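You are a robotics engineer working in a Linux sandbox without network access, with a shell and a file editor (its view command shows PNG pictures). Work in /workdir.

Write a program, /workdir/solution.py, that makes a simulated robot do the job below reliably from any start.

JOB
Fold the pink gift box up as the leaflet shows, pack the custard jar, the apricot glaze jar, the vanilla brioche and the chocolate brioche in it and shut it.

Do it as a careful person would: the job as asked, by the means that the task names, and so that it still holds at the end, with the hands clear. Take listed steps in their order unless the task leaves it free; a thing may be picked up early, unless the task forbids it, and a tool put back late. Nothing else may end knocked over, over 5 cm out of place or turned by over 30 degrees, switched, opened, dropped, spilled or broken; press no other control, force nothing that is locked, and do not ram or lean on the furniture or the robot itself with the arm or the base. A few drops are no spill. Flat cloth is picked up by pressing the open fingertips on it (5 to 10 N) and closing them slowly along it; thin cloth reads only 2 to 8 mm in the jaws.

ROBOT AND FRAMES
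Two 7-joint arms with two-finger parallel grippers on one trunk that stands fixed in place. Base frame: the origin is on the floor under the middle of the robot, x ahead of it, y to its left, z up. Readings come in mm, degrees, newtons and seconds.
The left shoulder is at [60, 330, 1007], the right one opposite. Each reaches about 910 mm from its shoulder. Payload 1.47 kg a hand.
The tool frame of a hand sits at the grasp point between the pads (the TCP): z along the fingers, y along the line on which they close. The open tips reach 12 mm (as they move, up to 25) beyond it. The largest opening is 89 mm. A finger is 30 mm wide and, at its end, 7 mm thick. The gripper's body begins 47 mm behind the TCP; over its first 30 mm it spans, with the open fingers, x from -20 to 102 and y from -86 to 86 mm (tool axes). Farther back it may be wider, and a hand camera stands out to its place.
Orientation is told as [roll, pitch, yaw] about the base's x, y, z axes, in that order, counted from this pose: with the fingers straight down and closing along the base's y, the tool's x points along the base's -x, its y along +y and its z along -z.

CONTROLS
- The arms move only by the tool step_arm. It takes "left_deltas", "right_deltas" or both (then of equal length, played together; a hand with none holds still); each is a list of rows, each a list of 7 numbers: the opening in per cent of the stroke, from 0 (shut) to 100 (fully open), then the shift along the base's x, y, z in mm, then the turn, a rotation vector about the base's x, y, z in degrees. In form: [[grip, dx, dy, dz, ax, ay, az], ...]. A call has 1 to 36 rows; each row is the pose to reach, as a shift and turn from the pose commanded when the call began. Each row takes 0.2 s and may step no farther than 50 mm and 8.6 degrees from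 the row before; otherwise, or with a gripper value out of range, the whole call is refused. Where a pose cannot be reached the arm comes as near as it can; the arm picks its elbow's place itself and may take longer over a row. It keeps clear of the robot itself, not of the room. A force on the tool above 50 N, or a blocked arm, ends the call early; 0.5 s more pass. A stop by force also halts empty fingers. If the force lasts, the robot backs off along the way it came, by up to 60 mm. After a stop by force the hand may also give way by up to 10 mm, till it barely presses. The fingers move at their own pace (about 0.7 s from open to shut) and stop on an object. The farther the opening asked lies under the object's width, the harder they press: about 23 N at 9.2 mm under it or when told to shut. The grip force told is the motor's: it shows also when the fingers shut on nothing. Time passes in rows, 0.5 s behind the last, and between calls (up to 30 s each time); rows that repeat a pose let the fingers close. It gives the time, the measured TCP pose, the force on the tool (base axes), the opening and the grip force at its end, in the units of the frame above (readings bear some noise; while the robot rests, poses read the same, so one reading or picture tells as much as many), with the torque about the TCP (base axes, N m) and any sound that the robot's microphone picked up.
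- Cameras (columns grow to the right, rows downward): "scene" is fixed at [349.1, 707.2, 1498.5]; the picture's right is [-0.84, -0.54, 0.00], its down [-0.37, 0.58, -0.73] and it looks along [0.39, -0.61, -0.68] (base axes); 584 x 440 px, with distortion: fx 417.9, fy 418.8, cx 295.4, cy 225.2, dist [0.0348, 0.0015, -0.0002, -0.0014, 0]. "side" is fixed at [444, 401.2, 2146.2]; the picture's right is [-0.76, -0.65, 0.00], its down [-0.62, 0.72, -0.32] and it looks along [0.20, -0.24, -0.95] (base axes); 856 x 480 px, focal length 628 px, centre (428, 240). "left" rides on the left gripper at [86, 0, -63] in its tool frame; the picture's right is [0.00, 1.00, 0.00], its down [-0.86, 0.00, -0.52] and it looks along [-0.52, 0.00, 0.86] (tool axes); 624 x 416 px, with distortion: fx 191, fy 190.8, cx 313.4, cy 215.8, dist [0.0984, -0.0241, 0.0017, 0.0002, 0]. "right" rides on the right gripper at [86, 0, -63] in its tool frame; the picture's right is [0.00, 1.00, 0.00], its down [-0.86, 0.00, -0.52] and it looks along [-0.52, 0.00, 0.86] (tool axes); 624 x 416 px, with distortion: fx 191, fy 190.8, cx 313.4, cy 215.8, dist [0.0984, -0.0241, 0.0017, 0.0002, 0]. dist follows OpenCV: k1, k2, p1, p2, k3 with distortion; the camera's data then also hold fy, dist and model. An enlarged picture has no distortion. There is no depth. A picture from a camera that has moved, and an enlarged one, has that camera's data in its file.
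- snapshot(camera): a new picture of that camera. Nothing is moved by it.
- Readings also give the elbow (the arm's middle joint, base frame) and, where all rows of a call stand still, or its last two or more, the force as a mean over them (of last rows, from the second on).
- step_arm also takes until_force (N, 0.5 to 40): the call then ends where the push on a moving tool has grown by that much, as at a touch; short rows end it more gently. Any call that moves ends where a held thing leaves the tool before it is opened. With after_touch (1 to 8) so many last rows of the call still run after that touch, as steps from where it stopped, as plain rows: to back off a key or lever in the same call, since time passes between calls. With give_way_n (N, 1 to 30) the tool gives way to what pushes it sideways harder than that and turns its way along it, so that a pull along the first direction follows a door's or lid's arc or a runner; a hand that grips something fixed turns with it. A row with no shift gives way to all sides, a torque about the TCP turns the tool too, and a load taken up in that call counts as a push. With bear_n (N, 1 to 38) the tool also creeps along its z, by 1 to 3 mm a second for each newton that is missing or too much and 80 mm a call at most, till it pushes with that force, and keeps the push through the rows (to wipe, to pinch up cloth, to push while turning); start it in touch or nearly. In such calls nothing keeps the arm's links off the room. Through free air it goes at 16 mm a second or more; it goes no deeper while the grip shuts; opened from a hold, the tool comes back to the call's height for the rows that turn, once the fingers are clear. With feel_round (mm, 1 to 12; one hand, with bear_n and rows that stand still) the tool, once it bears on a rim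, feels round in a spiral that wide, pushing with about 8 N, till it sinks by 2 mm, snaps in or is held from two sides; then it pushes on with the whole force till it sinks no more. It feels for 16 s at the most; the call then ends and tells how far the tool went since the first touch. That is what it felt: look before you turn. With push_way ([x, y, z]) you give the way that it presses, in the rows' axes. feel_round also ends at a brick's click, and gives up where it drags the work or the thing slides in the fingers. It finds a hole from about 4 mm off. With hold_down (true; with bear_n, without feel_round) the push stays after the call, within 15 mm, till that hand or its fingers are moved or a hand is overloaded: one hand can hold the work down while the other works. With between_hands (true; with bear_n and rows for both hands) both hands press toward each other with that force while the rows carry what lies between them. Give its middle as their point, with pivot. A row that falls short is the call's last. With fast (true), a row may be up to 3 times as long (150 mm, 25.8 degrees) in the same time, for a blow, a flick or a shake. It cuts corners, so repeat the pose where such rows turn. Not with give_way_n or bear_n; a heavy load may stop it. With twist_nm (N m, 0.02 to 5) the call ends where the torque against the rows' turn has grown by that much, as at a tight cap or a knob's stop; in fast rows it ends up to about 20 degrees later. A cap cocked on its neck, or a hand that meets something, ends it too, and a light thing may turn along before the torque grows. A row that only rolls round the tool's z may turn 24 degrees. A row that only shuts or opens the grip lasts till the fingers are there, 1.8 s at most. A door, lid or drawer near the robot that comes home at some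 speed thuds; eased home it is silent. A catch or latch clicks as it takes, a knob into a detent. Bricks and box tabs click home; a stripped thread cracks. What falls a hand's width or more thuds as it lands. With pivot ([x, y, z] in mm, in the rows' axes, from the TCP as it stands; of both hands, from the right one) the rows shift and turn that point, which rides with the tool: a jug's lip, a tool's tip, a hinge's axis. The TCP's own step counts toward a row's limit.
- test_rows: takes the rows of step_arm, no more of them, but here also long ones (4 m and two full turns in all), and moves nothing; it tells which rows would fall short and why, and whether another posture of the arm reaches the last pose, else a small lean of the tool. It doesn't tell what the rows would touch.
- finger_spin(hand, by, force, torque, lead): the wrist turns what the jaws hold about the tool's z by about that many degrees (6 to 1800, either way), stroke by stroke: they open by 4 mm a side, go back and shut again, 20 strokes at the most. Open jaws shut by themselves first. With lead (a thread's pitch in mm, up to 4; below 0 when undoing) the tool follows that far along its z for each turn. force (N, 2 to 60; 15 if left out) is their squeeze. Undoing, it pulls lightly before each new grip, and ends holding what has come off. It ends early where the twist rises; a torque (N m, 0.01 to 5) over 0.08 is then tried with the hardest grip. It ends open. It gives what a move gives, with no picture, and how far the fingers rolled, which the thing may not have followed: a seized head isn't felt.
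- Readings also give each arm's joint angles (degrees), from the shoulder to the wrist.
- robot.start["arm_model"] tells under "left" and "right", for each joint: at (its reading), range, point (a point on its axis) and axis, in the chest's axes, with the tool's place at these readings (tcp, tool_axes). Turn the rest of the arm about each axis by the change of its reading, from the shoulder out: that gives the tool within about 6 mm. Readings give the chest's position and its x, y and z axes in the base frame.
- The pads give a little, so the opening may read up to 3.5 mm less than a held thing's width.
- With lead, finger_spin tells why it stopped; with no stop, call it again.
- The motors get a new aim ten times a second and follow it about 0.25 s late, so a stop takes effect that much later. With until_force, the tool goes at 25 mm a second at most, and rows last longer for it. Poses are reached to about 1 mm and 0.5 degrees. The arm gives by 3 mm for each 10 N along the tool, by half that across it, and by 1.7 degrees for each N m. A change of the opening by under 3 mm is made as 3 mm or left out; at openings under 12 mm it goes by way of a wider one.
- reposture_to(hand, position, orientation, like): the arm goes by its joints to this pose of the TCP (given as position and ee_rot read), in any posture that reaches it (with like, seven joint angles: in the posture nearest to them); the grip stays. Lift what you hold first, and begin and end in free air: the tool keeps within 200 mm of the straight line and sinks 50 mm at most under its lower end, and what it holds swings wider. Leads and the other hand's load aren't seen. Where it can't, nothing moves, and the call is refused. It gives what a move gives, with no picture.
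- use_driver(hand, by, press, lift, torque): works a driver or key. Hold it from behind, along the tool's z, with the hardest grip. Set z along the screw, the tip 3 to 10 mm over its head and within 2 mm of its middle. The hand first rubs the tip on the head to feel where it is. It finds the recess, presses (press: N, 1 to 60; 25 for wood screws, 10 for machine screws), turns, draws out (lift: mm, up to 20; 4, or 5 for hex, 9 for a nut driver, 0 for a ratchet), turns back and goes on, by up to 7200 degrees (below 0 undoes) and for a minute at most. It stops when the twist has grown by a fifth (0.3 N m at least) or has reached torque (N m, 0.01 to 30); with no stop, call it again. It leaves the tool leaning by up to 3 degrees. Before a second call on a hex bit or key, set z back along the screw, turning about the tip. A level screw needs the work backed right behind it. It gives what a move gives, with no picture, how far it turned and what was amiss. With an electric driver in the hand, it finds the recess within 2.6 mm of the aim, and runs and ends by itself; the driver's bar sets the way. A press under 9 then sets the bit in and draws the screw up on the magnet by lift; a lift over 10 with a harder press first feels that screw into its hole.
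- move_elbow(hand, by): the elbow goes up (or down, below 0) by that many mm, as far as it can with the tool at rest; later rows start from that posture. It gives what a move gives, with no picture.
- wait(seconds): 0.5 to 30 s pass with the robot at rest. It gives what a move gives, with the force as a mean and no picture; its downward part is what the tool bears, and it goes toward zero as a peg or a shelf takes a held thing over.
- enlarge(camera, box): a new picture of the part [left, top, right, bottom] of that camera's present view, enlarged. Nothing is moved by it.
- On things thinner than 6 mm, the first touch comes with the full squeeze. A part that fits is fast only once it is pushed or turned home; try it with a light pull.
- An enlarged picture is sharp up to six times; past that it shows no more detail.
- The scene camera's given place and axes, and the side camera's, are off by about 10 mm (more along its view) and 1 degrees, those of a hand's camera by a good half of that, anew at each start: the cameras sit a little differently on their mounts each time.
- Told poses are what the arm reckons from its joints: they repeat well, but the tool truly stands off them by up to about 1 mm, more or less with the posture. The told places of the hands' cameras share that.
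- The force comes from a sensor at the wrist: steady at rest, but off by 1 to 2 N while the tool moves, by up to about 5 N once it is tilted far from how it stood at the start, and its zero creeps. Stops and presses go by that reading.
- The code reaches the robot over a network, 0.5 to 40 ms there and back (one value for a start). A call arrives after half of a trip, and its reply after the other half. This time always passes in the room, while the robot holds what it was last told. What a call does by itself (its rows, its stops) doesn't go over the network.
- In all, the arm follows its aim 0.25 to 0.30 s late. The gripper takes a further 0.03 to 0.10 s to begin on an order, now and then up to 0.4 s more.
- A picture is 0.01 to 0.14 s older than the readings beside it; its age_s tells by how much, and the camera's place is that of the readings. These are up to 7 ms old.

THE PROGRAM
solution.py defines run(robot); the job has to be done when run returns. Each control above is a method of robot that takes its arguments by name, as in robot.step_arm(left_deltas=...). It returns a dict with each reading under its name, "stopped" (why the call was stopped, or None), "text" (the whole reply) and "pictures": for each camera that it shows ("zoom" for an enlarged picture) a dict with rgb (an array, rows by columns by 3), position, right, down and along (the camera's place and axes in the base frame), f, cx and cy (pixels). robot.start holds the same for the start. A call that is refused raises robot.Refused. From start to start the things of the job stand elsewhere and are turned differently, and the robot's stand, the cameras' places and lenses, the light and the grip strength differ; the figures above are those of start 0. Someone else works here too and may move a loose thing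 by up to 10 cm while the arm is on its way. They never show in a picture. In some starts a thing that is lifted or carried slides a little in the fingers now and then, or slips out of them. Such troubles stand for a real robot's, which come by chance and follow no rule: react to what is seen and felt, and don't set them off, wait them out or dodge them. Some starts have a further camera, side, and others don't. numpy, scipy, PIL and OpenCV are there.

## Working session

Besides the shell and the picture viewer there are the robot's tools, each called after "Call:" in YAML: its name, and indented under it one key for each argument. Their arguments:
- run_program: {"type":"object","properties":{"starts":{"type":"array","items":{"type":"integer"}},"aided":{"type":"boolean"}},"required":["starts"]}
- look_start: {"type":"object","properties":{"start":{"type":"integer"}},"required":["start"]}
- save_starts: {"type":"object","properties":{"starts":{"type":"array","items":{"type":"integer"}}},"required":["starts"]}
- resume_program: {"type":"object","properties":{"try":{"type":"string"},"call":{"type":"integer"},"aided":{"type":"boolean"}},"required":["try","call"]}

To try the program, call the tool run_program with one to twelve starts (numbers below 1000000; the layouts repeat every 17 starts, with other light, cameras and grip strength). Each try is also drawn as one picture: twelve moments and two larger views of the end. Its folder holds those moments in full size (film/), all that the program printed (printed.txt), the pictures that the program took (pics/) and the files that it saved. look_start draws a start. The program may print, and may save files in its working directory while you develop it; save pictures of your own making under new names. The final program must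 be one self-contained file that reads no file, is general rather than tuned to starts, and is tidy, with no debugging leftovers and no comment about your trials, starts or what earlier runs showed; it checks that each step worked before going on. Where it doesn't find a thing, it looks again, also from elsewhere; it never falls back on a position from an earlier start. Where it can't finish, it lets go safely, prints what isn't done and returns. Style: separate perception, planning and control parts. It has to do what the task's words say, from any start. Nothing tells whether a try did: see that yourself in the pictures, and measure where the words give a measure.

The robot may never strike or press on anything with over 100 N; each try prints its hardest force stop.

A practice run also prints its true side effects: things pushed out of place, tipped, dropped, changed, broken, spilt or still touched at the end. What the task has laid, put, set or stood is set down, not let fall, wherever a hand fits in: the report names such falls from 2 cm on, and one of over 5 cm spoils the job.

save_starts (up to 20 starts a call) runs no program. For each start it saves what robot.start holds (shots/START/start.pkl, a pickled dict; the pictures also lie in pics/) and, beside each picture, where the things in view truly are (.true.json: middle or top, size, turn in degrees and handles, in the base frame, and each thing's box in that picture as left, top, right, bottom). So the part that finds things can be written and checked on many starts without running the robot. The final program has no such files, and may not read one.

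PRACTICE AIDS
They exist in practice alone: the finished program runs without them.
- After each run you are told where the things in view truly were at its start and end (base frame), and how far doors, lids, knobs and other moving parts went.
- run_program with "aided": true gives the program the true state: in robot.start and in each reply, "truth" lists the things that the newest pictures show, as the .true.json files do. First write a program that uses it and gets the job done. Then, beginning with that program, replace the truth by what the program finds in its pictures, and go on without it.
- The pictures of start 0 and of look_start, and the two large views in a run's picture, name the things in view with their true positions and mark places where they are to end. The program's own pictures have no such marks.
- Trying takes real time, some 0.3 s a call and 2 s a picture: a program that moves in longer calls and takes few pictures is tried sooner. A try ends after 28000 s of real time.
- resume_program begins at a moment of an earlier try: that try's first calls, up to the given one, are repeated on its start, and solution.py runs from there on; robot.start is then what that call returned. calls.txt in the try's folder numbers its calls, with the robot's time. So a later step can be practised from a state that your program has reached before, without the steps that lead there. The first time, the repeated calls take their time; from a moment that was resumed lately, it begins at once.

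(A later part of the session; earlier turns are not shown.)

```bash
cd /workdir; cat parts/5_control.py
```

```text
# ======================================================================================
# Control: moving the arms and reading them
# ======================================================================================

STROKE = 88.9


class OutOfReach(Trouble):
    """An arm cannot take a pose."""


class Slipped(Trouble):
    """What the hand carried has left it."""


def trouble_of(reply):
    if not reply["stopped"]:
        return OutOfReach("a pose is out of reach")
    return Slipped("a thing slipped") if "left the tool" in reply["stopped"] else Trouble(reply["stopped"])


class Rig:
    """The two arms and their cameras."""

    def __init__(self, robot):
        self.robot = robot
        self.readings = robot.start
        chest, turn = np.array(robot.start["chest position"]), np.array(robot.start["chest axes"]).T
        self.arm = {s: Arm(robot.start["arm_model"][NAME[s]], chest, turn) for s in SIDES}
        self.sent = {s: self.measured(s) for s in SIDES}
        self.aim = dict(self.sent)
        self.mounts = {camera: np.zeros(6) for camera in MOUNT_DOUBT}
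        self.clicks = 0

    # ---- readings

    def note(self, reply):
        self.readings = reply
        self.clicks += sum(line.count("click") for line in reply["text"].split("\n") if "heard" in line)
        return reply

    def measured(self, s):
        turn = Rotation.from_euler("xyz", self.readings[NAME[s] + "_ee_rot"], degrees=True).as_matrix()
        return Pose(self.readings[NAME[s] + "_position"], turn @ TOOL_DOWN, self.readings[NAME[s] + "_opening"])

    def force(self, s):
        return np.array(self.readings[NAME[s] + "_wrist_force"], float)

    def arm_balls(self, s):
        """Balls that cover an arm between its shoulder and its wrist."""
        pose, elbow = self.measured(s), np.array(self.readings[NAME[s] + "_elbow"], float)
        wrist = pose.backed(247).p
        chain = np.vstack([np.linspace(self.arm[s].shoulder, elbow, 6), np.linspace(elbow, wrist, 8)])
        return np.column_stack([chain, np.full(len(chain), 85.0)])

    def view(self, camera, picture):
        view = View(camera, picture, self.mounts[camera])
        for s in SIDES:
            if NAME[s] != camera:
                view.hide_balls(self.arm_balls(s))
                view.hide_balls(hand_balls(self.measured(s)) + (0, 0, 0, 8))
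        return view

    def snapshot(self, camera):
        return self.view(camera, self.robot.snapshot(camera=camera)["pictures"][camera])

    def close_up(self, view, points):
        """A new, enlarged picture of these points by the camera of view, which has not moved."""
        pixels = view.project(points)
        low, high = np.maximum(pixels.min(axis=0) - 12, 0), np.minimum(pixels.max(axis=0) + 12, view.size)
        if (high - low).min() < 24:
            return view
        reply = self.robot.enlarge(camera=view.camera, box=[int(x) for x in (*low, *high)])
        return self.view(view.camera, reply["pictures"]["zoom"])

    # ---- paths

    def swing_spin(self, s, pose):
        """The tool's lean and its spin, counted so that the camera never passes the arm's own shoulder."""
        z = pose.R[:, 2]
        axis = np.cross(-UP, z)
        swing = axis / max(np.linalg.norm(axis), 1e-9) * np.degrees(np.arctan2(np.linalg.norm(axis), -z[2]))
        rest = from_rotvec(-swing) @ pose.R @ TOOL_DOWN
        spin = np.degrees(np.arctan2(rest[1, 0], rest[0, 0]))
        reach = pose.backed(150).p - self.arm[s].shoulder
        azimuth = np.degrees(np.arctan2(reach[1], reach[0]))
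        return vec(swing[0], swing[1], azimuth + s * ((s * (spin - azimuth)) % 360))

    def rows(self, starts, paths, mm, deg):
        """The hands' paths in step with each other, cut into rows of at most mm and deg."""
        rows, last = [], dict(starts)
        for i in range(max(len(path) for path in paths.values())):
            goal = {s: path[min(i, len(path) - 1)] for s, path in paths.items()}
            turn = {s: (self.swing_spin(s, last[s]), self.swing_spin(s, goal[s])) for s in paths}
            count = max(max(np.linalg.norm(goal[s].p - last[s].p) / mm,
                            1.1 * np.linalg.norm(turn[s][1] - turn[s][0]) / deg) for s in paths)
            count = max(1, int(np.ceil(count - 1e-6)))
            for t in np.arange(1, count + 1) / count:
                row = {}
                for s in paths:
                    a, b, spin = turn[s][0] + t * (turn[s][1] - turn[s][0])
                    R = from_rotvec((a, b, 0)) @ rot(UP, spin) @ TOOL_DOWN
                    tip = (1 - t) * last[s].backed(-20).p + t * goal[s].backed(-20).p
                    row[s] = Pose(tip, R, goal[s].w).backed(20)
                rows.append(row)
            last = goal
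        return rows

    def deltas(self, rows):
        """The rows as the robot takes them: from the last commanded pose, turns counted on past a half."""
        arguments = {}
        for s in rows[0]:
            lines, turn = [], np.zeros(3)
            for row in rows:
                short = to_rotvec(row[s].R @ self.sent[s].R.T)
                long = short * (1 - 360 / max(np.linalg.norm(short), 1e-6))
                turn = short if np.linalg.norm(short - turn) <= np.linalg.norm(long - turn) else long
                grip = np.clip(100 * row[s].w / STROKE, 0, 100)
                lines.append([float(x) for x in (grip, *(row[s].p - self.sent[s].p), *turn)])
            arguments[NAME[s] + "_deltas"] = lines
        return arguments

    def one_call(self, rows):
        """How many of the rows fit into one call."""
        for i, row in enumerate(rows[:36]):
            if any(np.linalg.norm(to_rotvec(row[s].R @ self.sent[s].R.T)) > 160 for s in row):
                return max(i, 1)
        return min(len(rows), 36)

    def resume_from_measured(self):
        self.sent = {s: self.measured(s).opened(self.sent[s].w) for s in SIDES}

    # ---- moves

    def go(self, paths, frame=None, mm=40, deg=8, carrying=False):
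        """Move the hands along their paths ({side: pose or poses}, in frame if one is given)."""
        paths = {s: path if isinstance(path, list) else [path] for s, path in paths.items()}
        paths = {s: [frame.pose(q) if frame else q for q in path] for s, path in paths.items()}
        rows, hitches = self.rows(self.sent, paths, mm, deg), 0
        while rows:
            count = self.one_call(rows)
            reply = self.note(self.robot.step_arm(**self.deltas(rows[:count])))
            self.sent.update(rows[count - 1])
            stopped = reply["stopped"] or ""
            if not stopped and "out of reach" not in reply["text"]:
                self.aim.update(rows[count - 1])
                rows = rows[count:]
                continue
            done = re.search(r"row (\d+)", stopped or reply["text"])
            done, hitches = min(int(done.group(1)) if done else count, count), hitches + 1
            self.sent.update(rows[done - 1])
            if stopped:
                self.resume_from_measured()
                goes_on = "left the tool" in stopped and not carrying
            elif self.fell_short_by_little(reply["text"]):
                goes_on = True
                if done == len(rows):
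                    return self.aim.update(rows[-1])
            else:
                goes_on, done = hitches < 4 and self.raise_elbows(reply["text"]), done - 1
            if not goes_on or hitches > 8:
                self.aim = dict(self.sent)
                raise trouble_of(reply)
            rest = rows[min(done, len(rows) - 1):]
            rows = self.rows(self.sent, {s: [row.get(s, self.aim[s]) for row in rest] for s in SIDES}, mm + 1, deg + 0.5)

    def fell_short_by_little(self, text):
        """Note where the hands that fell short have stayed, and tell whether that is near enough."""
        little = True
        for s in SIDES:
            miss = re.search(NAME[s] + r" hand out of reach.*?short by ([\d.]+) mm and ([\d.]+) deg", text)
            if miss:
                mm, deg = map(float, miss.groups())
                self.sent[s] = Pose((self.sent[s] if mm < 2 else self.measured(s)).p, self.measured(s).R, self.sent[s].w)
                little &= mm <= 3 and deg <= 6
        return little

    def raise_elbows(self, text):
        """Raise the elbow of each arm that fell short, and tell whether one has moved."""
        before = np.r_[self.joints(LEFT), self.joints(RIGHT)]
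        for s in SIDES:
            if NAME[s] + " hand out of reach" in text:
                with contextlib.suppress(self.robot.Refused):
                    self.note(self.robot.move_elbow(hand=NAME[s], by=250))
        return abs(np.r_[self.joints(LEFT), self.joints(RIGHT)] - before).max() > 3

    def shift(self, s, by, mm=40):
        self.go({s: self.aim[s].shifted(by)}, mm=mm)

    def grip(self, openings):
        self.go({s: [self.aim[s].opened(w)] * 4 for s, w in openings.items()})

    def feel(self, s, by, force):
        """Move straight on until the push has grown by force.  Gives how far it went, or None if it met nothing."""
        start, way = self.sent[s], unit(by)
        rows = self.rows(self.sent, {s: [start.shifted(by)]}, max(2.0, np.linalg.norm(by) / 35), 8)
        reply = self.note(self.robot.step_arm(**self.deltas(rows), until_force=force))
        stopped = reply["stopped"]
        gone = (self.measured(s).p - start.p) @ way
        self.aim[s] = self.sent[s] = start.shifted(way * gone if stopped else by)
        if stopped and "as much as was asked" not in stopped:
            self.resume_from_measured()
            self.aim = dict(self.sent)
            raise trouble_of(reply)
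        return gone if stopped else None

    def wait(self, seconds):
        self.note(self.robot.wait(seconds=seconds))

    # ---- postures

    def joints(self, s):
        return np.array(self.readings[NAME[s] + "_joint angles"], float)

    def reposture(self, s, pose, joints):
        angles = Rotation.from_matrix(pose.R @ TOOL_DOWN).as_euler("xyz", degrees=True)
        try:
            reply = self.note(self.robot.reposture_to(hand=NAME[s], position=pose.p.tolist(),
                                                      orientation=angles.tolist(), like=joints.tolist()))
        except self.robot.Refused:
            return False
        self.aim[s] = self.sent[s] = Pose(pose.p, pose.R, self.sent[s].w)
        if reply["stopped"]:
            self.resume_from_measured()
        return not reply["stopped"]

    def reaches(self, s, path):
        """Whether the arm can follow this path from where it is."""
        path = path[::len(path) // 20 + 1] + path[-1:]
        rows = self.rows(self.sent, {s: path}, 400, 50)
        return "fall short" not in self.robot.test_rows(**self.deltas(rows[:36]))["text"]

    def fly(self, poses, frame=None):
        """Bring the hands through free air to these poses, and the arms into their plain postures."""
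        poses = {s: frame.pose(q) if frame else q for s, q in poses.items()}
        with contextlib.suppress(OutOfReach):
            self.go(poses, mm=45)
        for s, pose in poses.items():
            for joints in itertools.islice(self.arm[s].postures(pose), 3):
                there = np.linalg.norm(self.sent[s].p - pose.p) < 1
                if there and abs(joints - self.joints(s)).max() < 25 or self.reposture(s, pose, joints):
                    break

    def prepare(self, s, path, frame):
        """Go to the path's first pose, in free air, and take a posture from which the rest is in reach."""
        first, *rest = [frame.pose(q) for q in path]
        with contextlib.suppress(OutOfReach):
            self.go({s: first}, mm=45)
            if self.reaches(s, rest):
                return
        for joints in self.arm[s].postures(first):
            if self.reposture(s, first, joints) and self.reaches(s, rest):
                self.go({s: first})
                return
        raise OutOfReach(f"the {NAME[s]} arm cannot follow its path")
```

```bash
cd /workdir; cat parts/6_job.py
```

```text
# ======================================================================================
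# The steps of the job
# ======================================================================================

PLACE = {"x": 5, "y": 5, "yaw": 2}
PARK = {s: Pose((390, 500 * s, 1080), axes(-UP, (1, 0, 0)), 0) for s in SIDES}


def require(condition, complaint):
    if not condition:
        raise Trouble(complaint)


def arc(pose_at, first, last, step=5):
    return [pose_at(angle) for angle in sweep(first, last, step)]


class Job:
    def __init__(self, robot):
        self.rig = Rig(robot)
        self.box = self.table = self.board = self.scene = None
        self.views, self.packed = [], {}

    # ---- looking

    def pictures(self, box):
        """What both hands' cameras and the scene camera show of the box."""
        self.views = [self.rig.snapshot(NAME[s]) for s in SIDES] + [self.rig.close_up(self.scene, box.corners())]
        return self.views

    def glance(self, folds=None):
        """Measure the box's place and these folds ({panel: how far it may be off}) from where the hands are."""
        box = refit_box(self.pictures(self.box), self.box, {**PLACE, **(folds or {})})
        share, count = agreement(self.views, box)
        require(share > 0.6 and count > 30, "the box does not show as it should")
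        self.box = box

    def look(self, folds=None, sides=SIDES):
        """The same from above the box and, failing that, from other places."""
        for turn, higher in ((0, 0), (25, 50), (-20, 50)):
            above = Frame(self.box["x"], self.box["y"], self.box["z"] + higher, turn)
            self.rig.fly({s: LOOK[s] for s in sides}, above)
            try:
                return self.glance(folds)
            except Trouble:
                pass
        raise Trouble("the box does not show as it should")

    def feel_height(self, box):
        """The table's height, by a touch on the blank."""
        rig = self.rig
        rig.fly({LEFT: box.frame.pose(probe_pose(200)), RIGHT: PARK[RIGHT]})
        rig.go({LEFT: probe_pose(18)}, box.frame)
        require(rig.feel(LEFT, -30 * UP, 2) is not None, "the table is not where it seems to be")
        height = rig.measured(LEFT).backed(-tip_length(0)).p[2] - CARD
        rig.go({LEFT: probe_pose(200)}, box.frame)
        return height

    def survey(self):
        """Find the blank, the table's edge and the board, and learn how the cameras sit on their mounts."""
        rig, unknown = self.rig, {"x": 50, "y": 50, "z": 50, "yaw": 10}
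        views = [rig.snapshot(camera) for camera in ("scene", "left", "right")]
        self.scene = views[0]
        box = search_flat_blank(views, np.arange(620, 861, 30))
        box = fit_box(views, box, unknown, rig.mounts, (40, 30, 25, 18, 12, 8, 5, 4))
        middle = Frame(*box.frame.point((55, 0, 0)), 0)
        views = views[1:]
        for poses in SURVEY:
            rig.fly(poses, middle)
            views += [rig.snapshot(NAME[s]) for s in SIDES]
        views.append(rig.close_up(self.scene, box.corners()))
        box = fit_box(views, box, unknown, rig.mounts)
        self.box, self.views = fit_box(views, box.but({"z": self.feel_height(box)}), PLACE, rig.mounts), views
        self.scene.set_mount(rig.mounts["scene"])
        share, count = agreement(views, self.box)
        require(share > 0.85 and count > 500, "the flat blank is not found")
        self.table = find_table_edge(views, self.box)
        require(self.table is not None, "the table's edge is not found")
        self.board = find_board(views + [self.scene], self.table)
        require(self.board is not None, "the board is not found")
        self.look()

    # ---- the front and back walls

    def bring_to_edge(self):
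        """Slide the blank square to the table's edge, so that its front panel overhangs."""
        rig, lead = self.rig, vec(-4, 0, 0)
        for attempt in range(7):
            spot = working_spot(self.table, self.board, self.box, 80, margin=18)
            off = vec(*spot.local(self.box.frame.o)[:2], wrap(self.box["yaw"] - spot.yaw))
            if -6 < off[0] < 5 and -8 < off[1] < 25 and abs(off[2]) < 3:
                return
            frame = self.box.frame
            rig.go({s: [drag_pose(s, frame, z) for z in (200, 60)] for s in SIDES}, mm=45)
            self.glance()
            if np.linalg.norm(self.box.frame.o - frame.o) < 10:
                # The blank lags behind the fingers, so they go on by a share of what was missing before.
                lead = np.clip(lead - 0.6 * off * (attempt > 0), (-12, -5, -3), (12, 5, 3))
                path = slide_path(self.board, self.box, Frame(*spot.point((*lead[:2], 0)), spot.yaw + lead[2]))
                rig.go({s: drag_pose(s, frame, 12) for s in SIDES})
                rig.go({s: drag_pose(s, frame, -2) for s in SIDES}, mm=4)
                rig.go({s: [drag_pose(s, f, -2) for f in path] for s in SIDES}, mm=10)
                rig.go({s: [drag_pose(s, path[-1], z) for z in (4, 15, 200)] for s in SIDES})
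                self.box = self.box.at(spot)
            self.look()
        raise Trouble("the blank will not slide to the table's edge")

    def fold_back_wall(self):
        """Tip the blank over the table's edge to get a finger under it, hold it down and swing the wall over."""
        rig, flat = self.rig, self.box["back"] < 30
        if flat:
            self.bring_to_edge()
        frame, first = self.box.frame, 20 if flat else self.box["back"] - 12
        beside = back_push(first).shifted((0, 65, 0))
        rig.prepare(LEFT, [beside.shifted((0, 0, 130)), beside] + arc(back_push, first, 142, 12), frame)
        rig.go({LEFT: beside}, frame)
        if flat:
            edge = -self.table.local(frame.point((0, -35, 0)))[0]
            rig.prepare(RIGHT, [seesaw_pose(edge, 0, 130), seesaw_pose(edge, 26), hold_from_front(60)], frame)
            rig.go({RIGHT: seesaw_pose(edge, 0, 12)}, frame)
            rig.go({RIGHT: [seesaw_pose(edge, a, -a / 17) for a in (0, 13, 26)]}, frame, mm=3)
        rig.go({LEFT: back_push(first)}, frame, mm=15)
        if flat:
            rig.go({RIGHT: [seesaw_pose(edge, 13), seesaw_pose(edge, 0, 10)]}, frame, mm=4)
            rig.go({RIGHT: seesaw_pose(edge, 0, 90)}, frame)
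        rig.prepare(RIGHT, [hold_from_front(110), hold_from_front(-8)], frame)
        rig.go({RIGHT: hold_from_front(30)}, frame)
        rig.go({RIGHT: hold_from_front(-8)}, frame, mm=5)
        rig.go({LEFT: arc(back_push, first, 142, 4)}, frame, mm=15)
        rig.wait(30)
        rig.go({LEFT: arc(back_push, 142, 68, 4)}, frame, mm=15)
        rig.go({LEFT: [back_push(68).shifted(d) for d in ((0, 80, 20), (-40, 140, 150))],
                RIGHT: [hold_from_front(15), hold_from_front(140).shifted((-20, -50, 0))]}, frame)
        self.box = self.box.but({"back": 78, "lid": -6})
        self.look({"back": 20, "lid": 8, ("back ear", LEFT): 10, ("back ear", RIGHT): 10, ("wing", LEFT): 8})
        require(self.box["back"] > 62, "the back wall does not stand")

    def fold_front_wall(self):
        """Lift the overhanging front panel, then crease it far past upright with the bottom held down."""
        rig, flat = self.rig, self.box["front"] < 30
        if flat:
            self.bring_to_edge()
        frame, first = self.box.frame, -12 if flat else self.box["front"] - 18
        before = front_push(first).shifted((-32, 0, 0))
        rig.prepare(LEFT, [hold_from_left(0, 150).shifted((-30, 60, 0)), hold_from_left(0, -5)], frame)
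        rig.go({LEFT: hold_from_left(0, 15)}, frame)
        rig.prepare(RIGHT, [before.shifted((30, -60, 150)), before] + arc(front_push, first, 142, 15), frame)
        rig.go({RIGHT: [before.shifted((0, 0, 70)), before]}, frame)
        rig.go({LEFT: hold_from_left(0, -5), RIGHT: front_push(first)}, frame, mm=8)
        rig.go({RIGHT: arc(front_push, first, 110, 4) + arc(front_push, 110, 50, 4)}, frame, mm=15)
        rig.go({LEFT: [hold_from_left(0, 12), hold_from_left(35, 12)]}, frame)
        rig.go({LEFT: hold_from_left(35, -5)}, frame, mm=5)
        rig.go({RIGHT: arc(front_push, 50, 142, 4)}, frame, mm=15)
        rig.wait(30)
        rig.go({RIGHT: arc(front_push, 142, 62, 4)}, frame, mm=15)
        rig.go({LEFT: [hold_from_left(35, 15), hold_from_left(10, 150).shifted((0, 70, 0))],
                RIGHT: [front_push(62).shifted(d) for d in ((-30, -30, 40), (-20, -70, 150))]}, frame)
        self.box = self.box.but({"front": 79})
        self.look({"front": 20, "back": 4, "lid": 4})
        require(self.box["front"] > 62, "the front wall does not stand")

    # ---- the ears

    def hold_front_wall(self, s):
        """Take the front wall in hand s and stand it upright."""
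        rig, frame, angle = self.rig, self.box.frame, self.box["front"]
        rig.fly({-s: PARK[-s]})
        rig.prepare(s, [front_pinch(s, angle, 45, 190), front_pinch(s, angle, 45)], frame)
        rig.go({s: front_pinch(s, angle, 45)}, frame)
        rig.grip({s: 0})
        require(1 < rig.measured(s).w < 6, "the front wall is not in the hand")
        rig.go({s: [front_pinch(s, 90.5), front_pinch(s, 90.5).shifted((0, 0, -3))]}, frame, mm=8)
        self.box = self.box.but({"front": 90.5})

    def carry(self, s, spot):
        """Slide the box to spot by the front wall that hand s holds."""
        held = front_pinch(s, 90.5)
        path = [self.box.frame] + slide_path(self.board, self.box, spot)
        self.rig.go({s: [f.pose(held.shifted(UP)) for f in path] + [spot.pose(held.shifted(-3 * UP))]}, mm=15, deg=3)
        self.box = self.box.at(spot)

    def free_front_wall(self, s):
        self.rig.grip({s: 40})
        self.rig.go({s: front_pinch(s, 88, 40, 170)}, self.box.frame)

    def straighten_wing(self):
        """Bend back the left wing, which raising the back wall has left in the side flap's way."""
        rig, frame, turn = self.rig, self.box.frame, functools.partial(wing_turn, self.box)
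        near = turn(self.box["wing", LEFT], 45)
        rig.prepare(LEFT, [near.backed(55), near, turn(-24)], frame)
        rig.go({LEFT: near}, frame)
        rig.grip({LEFT: 0})
        rig.go({LEFT: arc(turn, self.box["wing", LEFT], -24) + arc(turn, -24, -5)}, frame, mm=10)
        rig.grip({LEFT: 30})
        rig.go({LEFT: [turn(-5, 30).backed(42).shifted(d) for d in ((0, 0, 0), (-60, 30, 0))]}, frame)
        self.box = self.box.but({("wing", LEFT): -5})

    def fold_ears(self, s):
        """Crease both ears of side s inward while the other hand holds the front wall."""
        rig = self.rig
        room = [ear_push(s, end, 85, angle).shifted((0, s * out, 0))
                for end in (1, -1) for angle, out in ((-30, 40), (30, 0), (140, 0))]
        self.hold_front_wall(-s)
        self.carry(-s, working_spot(self.table, self.board, self.box, 84, (470, 470), room, 15))
        self.look({"back": 4, "lid": 4, ("back ear", s): 10, ("front ear", s): 5}, [s])
        if s == LEFT and self.box["wing", s] > 0:
            self.straighten_wing()
        frame, out = self.box.frame, vec(0, 45 * s, 0)
        for end, wall in ((1, "back"), (-1, "front")):
            push = functools.partial(ear_push, s, end, self.box[wall])
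            first = min(self.box[wall + " ear", s], 50) - 25
            rig.prepare(s, [push(first).shifted(out + 110 * UP), push(first), push(70), push(142)], frame)
            rig.go({s: [push(first).shifted(out), push(first)]}, frame)
            rig.go({s: arc(push, first, 142, 8)}, frame, mm=12)
            rig.wait(10)
            rig.go({s: arc(push, 142, 60, 8) + [push(60).shifted(out + 40 * UP)]}, frame, mm=12)
            self.box = self.box.but({(wall + " ear", s): 82})
        rig.shift(s, 100 * UP)
        self.free_front_wall(-s)
        self.box = self.box.but({"front": 80})
        self.look({"front": 5, "back": 5, "lid": 4, ("back ear", s): 15, ("front ear", s): 15, ("wing", s): 8})
        require(min(self.box["back ear", s], self.box["front ear", s]) > 62, f"a {NAME[s]} ear does not stay in")

    # ---- the side walls

    def square_walls(self):
        """Stand both walls upright by pressing on the left ears, then keep them so by the right ears."""
        rig, frame = self.rig, self.box.frame
        path, over = squaring_path(self.box["back"], self.box["front"]), ears_pinch(105, 45).shifted((-30, 0, 0))
        above, eased = path[0].shifted(15 * UP), path[-1].opened(path[-1].w + 6)
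        rig.prepare(LEFT, [above.backed(70).shifted(45 * UP), above, eased], frame)
        rig.prepare(RIGHT, [over.shifted((-10, 0, 70)), ears_pinch(41, 45)], frame)
        rig.go({LEFT: [above.backed(40), above], RIGHT: over}, frame)
        rig.go({LEFT: path[0]}, frame, mm=3)
        rig.go({LEFT: [pose for pose in path for _ in range(2)]}, frame)
        rig.grip({LEFT: eased.w})
        rig.go({RIGHT: ears_pinch(41, 45)}, frame)
        rig.grip({RIGHT: 0})
        require(1 < rig.measured(RIGHT).w < 7, "the right ears are not in the hand")
        rig.go({LEFT: [eased.shifted(20 * UP), eased.shifted(60 * UP).backed(70)]}, frame)
        rig.shift(RIGHT, -3 * UP)
        self.box = self.box.but({"front": 89.5, "back": 89.5, ("back ear", RIGHT): 90, ("front ear", RIGHT): 90})

    def roll_side(self, s, spot):
        """Raise side flap s, slide the box to spot, roll the flap over the ears and press its tabs home.

        The other hand holds the box, and tips it at first to let a finger under the flap.
        """
        rig, frame = self.rig, self.box.frame
        lift, roll, rock = (functools.partial(pose_at, s) for pose_at in (flap_lift, flap_roll, flap_rock))
        first, held = 22, frame.local_pose(rig.aim[-s])
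        rising = [lift(first).backed(60).shifted(110 * UP)] + arc(lift, first, 90, 35)
        rolling = [lift(90)] + arc(roll, 0, 180, 15) + [seat_pose(s, 100)]
        rig.prepare(s, rising + [frame.local_pose(spot.pose(q)) for q in rolling], frame)
        tipped = held.turned((1, 0, 0), 15 * s, vec(0, -103 * s, 0)).shifted(3 * UP)
        rig.go({s: lift(first).backed(60), -s: tipped}, frame, deg=3)
        rig.go({s: lift(first)}, frame, mm=15)
        rig.go({-s: held}, frame, deg=3)
        rig.go({s: arc(lift, first, 90)}, frame, mm=15)
        self.box = self.box.but({("outer", s): 90})
        if np.linalg.norm(spot.o - frame.o) > 1:
            rig.go({s: [f.pose(lift(90)) for f in (frame, spot, spot)],
                    -s: [f.pose(held.shifted(z * UP)) for f, z in ((frame, 4), (spot, 4), (spot, 0))]}, mm=10)
            self.box, frame = self.box.at(spot), spot
        rig.go({s: arc(roll, 0, 180)}, frame, mm=8)
        clicks = rig.clicks
        for inward in (1, 1, 2, 3):
            if rig.clicks == clicks:
                rig.go({s: [rock(-2)] * 3 + arc(rock, -2, -7, 1) + arc(rock, -7, inward, 1) + [rock(inward)]}, frame)
        rig.grip({s: 30})
        rig.go({s: [roll(180).opened(30).shifted(d) for d in ((-10, 0, 30), (-30, 10 * s, 75))]}, frame)
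        rig.go({s: [seat_pose(s, 100), seat_pose(s, 82)]}, frame)
        rig.feel(s, -30 * UP, 25)
        rig.go({s: [seat_pose(s, 110), seat_pose(s, 170).shifted((-30, 30 * s, 0))]}, frame)
        self.box = self.box.but({("outer", s): 90, ("top", s): 90, ("inner", s): 90, "front": 89.5, "back": 89.5,
                                 ("back ear", s): 90, ("front ear", s): 90})

    def lean_lid(self):
        """Bend the lid back, out of the way of the packing."""
        away = lid_lean(15).shifted((-20, -60, 0))
        self.rig.prepare(RIGHT, [away, lid_lean(15), lid_lean(-34)], self.box.frame)
        self.rig.go({RIGHT: arc(lid_lean, 15, -34, 7) + arc(lid_lean, -34, 0, 12) + [away]}, self.box.frame, mm=15)
        self.box = self.box.but({"lid": -14})

    def check_side(self, s, clicks):
        self.look({"lid": 6, ("outer", s): 15, ("top", s): 15})
        require(self.rig.clicks > clicks and self.box["outer", s] > 80, f"the {NAME[s]} wall is not locked")
        self.box = self.box.but({("outer", s): 90, ("top", s): 90})

    def fold_left_wall(self):
        clicks = self.rig.clicks
        spot = working_spot(self.table, self.board, self.box, 84, (585, 535), margin=15)
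        if np.linalg.norm(spot.o - self.box.frame.o) > 20:
            self.hold_front_wall(LEFT)
            self.carry(LEFT, spot)
            self.free_front_wall(LEFT)
            self.look({"front": 8, "back": 4, "lid": 4})
        self.square_walls()
        self.roll_side(LEFT, self.box.frame)
        self.rig.grip({RIGHT: 30})
        self.rig.go({RIGHT: [ears_pinch(80, 30).shifted((-25, 0, 0)), ears_pinch(170, 30).shifted((-50, 0, 0))]}, self.box.frame)
        self.check_side(LEFT, clicks)

    def fold_right_wall(self):
        clicks = self.rig.clicks
        self.hold_front_wall(LEFT)
        folded = self.box.but({("outer", RIGHT): 90})
        self.roll_side(RIGHT, working_spot(self.table, self.board, folded, 118, (490, 490), margin=85))
        self.lean_lid()
        self.rig.fly({RIGHT: PARK[RIGHT]})
        self.free_front_wall(LEFT)
        self.check_side(RIGHT, clicks)

    # ---- packing

    def locate(self, views, item, near, reach):
        """The item's foot, on the board or else on the table or in the box."""
        foot = find_item(views, item, near, reach, self.box["z"] + BOARD_HEIGHT)
        if foot is None or board_gap(self.board, [foot])[0] > 0:
            foot = find_item(views, item, near, reach, self.box["z"] + 1)
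        return foot

    def look_for_items(self, spots):
        """Where the items stand, seen by the right hand from above these spots."""
        views = []
        for spot in spots:
            reach = spot - self.rig.arm[RIGHT].shoulder[:2]
            self.rig.fly({RIGHT: grasp_pose((*spot, self.box["z"] + 200), np.degrees(np.arctan2(*reach[::-1])), 30, 88)})
            views.append(self.rig.snapshot("right"))
        near = np.mean(spots, axis=0)
        feet = {item: self.locate(views, item, near, 200 + abs(spots - near).max()) for item in ITEMS}
        return {item: foot for item, foot in feet.items() if foot is not None}

    def look_into_box(self):
        """Measure the box's place, and tell which items stand in it and where."""
        self.look({"lid": 5}, [RIGHT])
        frame = self.box.frame
        self.rig.go({RIGHT: grasp_pose((-25, 0, 150), 0, 30, 88)}, frame)
        view = self.rig.snapshot("right")
        feet = {item: find_item([view], item, frame.o, 110, frame.o[2] + CARD) for item in ITEMS}
        self.packed = {item: foot for item, foot in feet.items()
                       if foot is not None and (abs(frame.local(foot)[:2]) < (50, 85)).all()}

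    def search_item(self, item):
        """Look for the item over the board and then round about.  Gives the feet of all that show."""
        middle, front = self.board.mean(axis=0), self.box.frame.point((-30, -220, 0))[:2]
        for spots in ([middle], [middle + (60, -70), middle + (-40, 60)], [front, (front + middle) / 2]):
            feet = self.look_for_items(np.array(spots))
            if item in feet:
                return feet
        raise Trouble(f"the {item.name} is not found")

    def pick_up(self, item):
        """Take the item in the right hand, following it if it is moved meanwhile."""
        rig, feet = self.rig, self.search_item(item)
        foot = feet.pop(item)
        obstacles = np.vstack([box_points(self.box)] + [item_points(*other) for other in feet.items()])
        for _ in range(4):
            azimuth = grasp_azimuth(item, foot, rig.arm[RIGHT].shoulder, obstacles)
            above = grasp_pose(foot + 60 * UP, azimuth, item.tilt, item.width + 22)
            rig.go({RIGHT: [above.shifted(50 * UP), above]})
            before, foot = foot, self.locate([rig.snapshot("right")], item, foot, 120)
            require(foot is not None, f"the {item.name} is no longer where it was")
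            if np.linalg.norm(foot - before) < 10:
                break
        rig.go({RIGHT: grasp_pose(foot + 45 * UP, azimuth, item.tilt, item.width + 22)})
        require(rig.feel(RIGHT, -45 * UP, 4) is None, f"the hand cannot get round the {item.name}")
        rig.grip({RIGHT: item.squeeze})
        require(item.holds(rig.measured(RIGHT).w), f"the {item.name} is not in the hand")
        rig.go({RIGHT: rig.aim[RIGHT].shifted(8 * UP)}, mm=4, carrying=True)
        rig.go({RIGHT: grasp_pose((*foot[:2], self.box["z"] + 75), azimuth, item.tilt, item.squeeze)}, mm=25, carrying=True)

    def put_in(self, item):
        """Carry the item round the front of the open lid and set it down in its place."""
        rig, frame, (u, v) = self.rig, self.box.frame, item.slot
        start = frame.local_pose(rig.aim[RIGHT])
        route = [(-25, -220, 88), (-25, v, 88), (min(u, 21), v, 80), (u, v, 52), (u, v, 15)]
        path = [start.shifted((0, min(-240 - start.p[1], 0), 3))] + [grasp_pose(p, 0, item.tilt, item.squeeze) for p in route]
        rig.go({RIGHT: path}, frame, mm=30, carrying=True)
        require(item.holds(rig.measured(RIGHT).w), f"the {item.name} has slipped from the hand")
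        rig.feel(RIGHT, -28 * UP, 2)
        rig.grip({RIGHT: item.width + 9})
        rig.go({RIGHT: [grasp_pose(p, 0, item.tilt, item.width + 9) for p in ((u - 10, v, 55), (-40, v, 110))]}, frame)

    def pack(self, item):
        self.rig.fly({LEFT: PARK[LEFT]})
        if item not in self.packed:
            self.pick_up(item)
            self.put_in(item)
            self.look_into_box()
        require(item in self.packed, f"the {item.name} does not stand in the box")

    # ---- the lid

    def crease_tuck(self):
        """Fold the tuck flap over in the right hand's jaws while the left hand holds the box."""
        rig = self.rig
        self.look({"lid": 5, "tuck": 10})
        frame, lid, tuck = self.box.frame, self.box["lid"], self.box["tuck"]
        rig.prepare(LEFT, [wall_pinch(-45, 170, 30), wall_pinch(-25, 50, 30)], frame)
        rig.go({LEFT: [wall_pinch(-30, 100, 30), wall_pinch(-25, 50, 30)]}, frame)
        rig.grip({LEFT: 0})
        require(4 < rig.measured(LEFT).w < 14, "the left wall is not in the hand")
        rig.shift(LEFT, -3 * UP)
        over = arc(lambda a: tuck_pinch(np.interp(a, [0, 60, 140], [lid, -8, -25]), a), tuck, 142, 6)
        back = arc(lambda a: tuck_pinch(np.interp(a, [80, 142], [lid - 2, -25]), a), 142, 80, 7)
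        near = tuck_pinch(lid, tuck, 50)
        rig.prepare(RIGHT, [near.backed(60), near] + over, frame)
        rig.go({RIGHT: near}, frame)
        rig.grip({RIGHT: 0})
        require(1 < rig.measured(RIGHT).w < 6, "the tuck flap is not in the hand")
        rig.go({RIGHT: over}, frame, mm=10)
        rig.wait(15)
        rig.go({RIGHT: back}, frame)
        rig.grip({s: 30 for s in SIDES})
        rig.go({RIGHT: back[-1].opened(30).backed(90), LEFT: wall_pinch(-40, 150, 30)}, frame)
        self.box = self.box.but({"tuck": 80})
        self.look({"lid": 8, "tuck": 15})
        require(self.box["tuck"] > 60, "the tuck flap does not stay folded")

    def crease_wings(self):
        """With a wing in each hand, bend the lid forward a little, then fold the wings."""
        rig, frame, lid = self.rig, self.box.frame, self.box["lid"]
        wing = {s: self.box["wing", s] for s in SIDES}
        bend = {s: arc(lambda a: wing_pinch(s, a, wing[s]).shifted(-1.5 * UP), lid, 30, 6)
                + arc(lambda a: wing_pinch(s, a, wing[s]), 30, 3, 6) for s in SIDES}
        fold = {s: [wing_pinch(s, 3, a) for a in np.linspace(wing[s], 78, 12)]
                + arc(lambda a: wing_pinch(s, np.interp(a, [40, 78], [11, 3]), a), 78, 40) for s in SIDES}
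        near = {s: wing_pinch(s, lid, wing[s], 40) for s in SIDES}
        for s in SIDES:
            rig.prepare(s, [near[s].backed(55), near[s]] + bend[s] + fold[s], frame)
        rig.go(near, frame)
        rig.grip({s: 0 for s in SIDES})
        require(all(1 < rig.measured(s).w < 6 for s in SIDES), "a wing is not in the hand")
        rig.go(bend, frame, mm=10)
        rig.go(fold, frame, mm=10)
        rig.grip({s: 25 for s in SIDES})
        rig.go({s: fold[s][-1].opened(25).backed(70) for s in SIDES}, frame)
        self.box = self.box.but({"lid": 11, ("wing", LEFT): 38, ("wing", RIGHT): 38})
        self.look({"lid": 8, "tuck": 5, ("wing", LEFT): 12, ("wing", RIGHT): 12})
        require(min(self.box["wing", s] for s in SIDES) > 22, "a wing does not stay folded")

    def lower_lid(self):
        """Press the wings in and push the lid down till they are between the side walls."""
        rig, frame, lid = self.rig, self.box.frame, self.box["lid"]
        for s in SIDES:
            beside = lid_corner(s, lid, gap=6, out=80)
            rig.prepare(s, [beside.shifted(50 * UP), beside, lid_corner(s, lid), lid_corner(s, 69)], frame)
        rig.go({s: lid_corner(s, lid, gap=6, out=80) for s in SIDES}, frame)
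        rig.go({s: lid_corner(s, lid, gap=6) for s in SIDES}, frame, mm=6)
        rig.go({s: arc(functools.partial(lid_corner, s), lid, 52) for s in SIDES}, frame, mm=8)
        rig.go({s: [lid_corner(s, 52, opening, out=8) for opening in (50, 65, 80)] for s in SIDES}, frame, mm=4)
        rig.go({RIGHT: [lid_corner(RIGHT, 52, 80, 25, out) for out in (12, 110)]}, frame)
        self.box = self.box.at(Frame(*frame.point((-8, 0, 0)), frame.yaw))
        self.box = self.box.but({"lid": 47, ("wing", LEFT): 88, ("wing", RIGHT): 88})

    def shut_lid(self):
        """With the left hand on the lid, steer the tuck flap in behind the front wall and press the lid home."""
        rig = self.rig
        self.lower_lid()
        ready = tuck_push(52, 60, 38)
        rig.go({RIGHT: ready.shifted((-20, -110, 30))}, self.box.frame)
        self.glance({"x": 10, "lid": 8, "tuck": 5})
        frame = self.box.frame
        rig.go({LEFT: lid_corner(LEFT, 52, 80, out=8), RIGHT: ready.shifted((-20, 0, 0))}, frame, mm=20)
        rig.go({RIGHT: arc(lambda a: tuck_push(52, a, 33), 60, 119, 8)}, frame, mm=8)
        rig.go({LEFT: arc(lambda a: lid_corner(LEFT, a, 80, out=8), 52, 69, 4),
                RIGHT: arc(lambda a: tuck_push(a, 119, np.interp(a, [52, 69], [33, 23])), 52, 69, 4)}, frame, mm=5)
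        rig.shift(RIGHT, frame.R @ (-40, -20, 20), mm=10)
        rig.go({RIGHT: [rig.aim[RIGHT].shifted(50 * UP)] + [frame.pose(lid_press(a)) for a in (50, 66)]}, mm=15)
        rig.go({RIGHT: lid_press(74)}, frame, mm=3)
        rig.go({LEFT: [lid_corner(LEFT, 69, 80, 30, 8), lid_corner(LEFT, 69, 80, 60, 100)]}, frame)
        rig.go({RIGHT: arc(lid_press, 74, 85, 3)}, frame, mm=4)
        rig.feel(RIGHT, frame.pose(lid_press(90, 12)).p - rig.aim[RIGHT].p, 15)
        rig.shift(RIGHT, 20 * UP, mm=5)
        rig.shift(RIGHT, 100 * UP)
        self.box = self.box.but({"lid": 89, "tuck": 90})
        self.look({"lid": 20})
        require(self.box["lid"] > 84, "the lid does not stay shut")

    def steps(self):
        return [("finding the blank and the board", self.survey),
                ("folding the back wall", self.fold_back_wall),
                ("folding the front wall", self.fold_front_wall),
                ("folding the left ears", functools.partial(self.fold_ears, LEFT)),
                ("folding the right ears", functools.partial(self.fold_ears, RIGHT)),
                ("folding the left wall", self.fold_left_wall),
                ("folding the right wall", self.fold_right_wall),
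                *[(f"packing the {item.name}", functools.partial(self.pack, item)) for item in ITEMS],
                ("folding the tuck flap", self.crease_tuck),
                ("folding the lid's wings", self.crease_wings),
                ("shutting the lid", self.shut_lid)]
```

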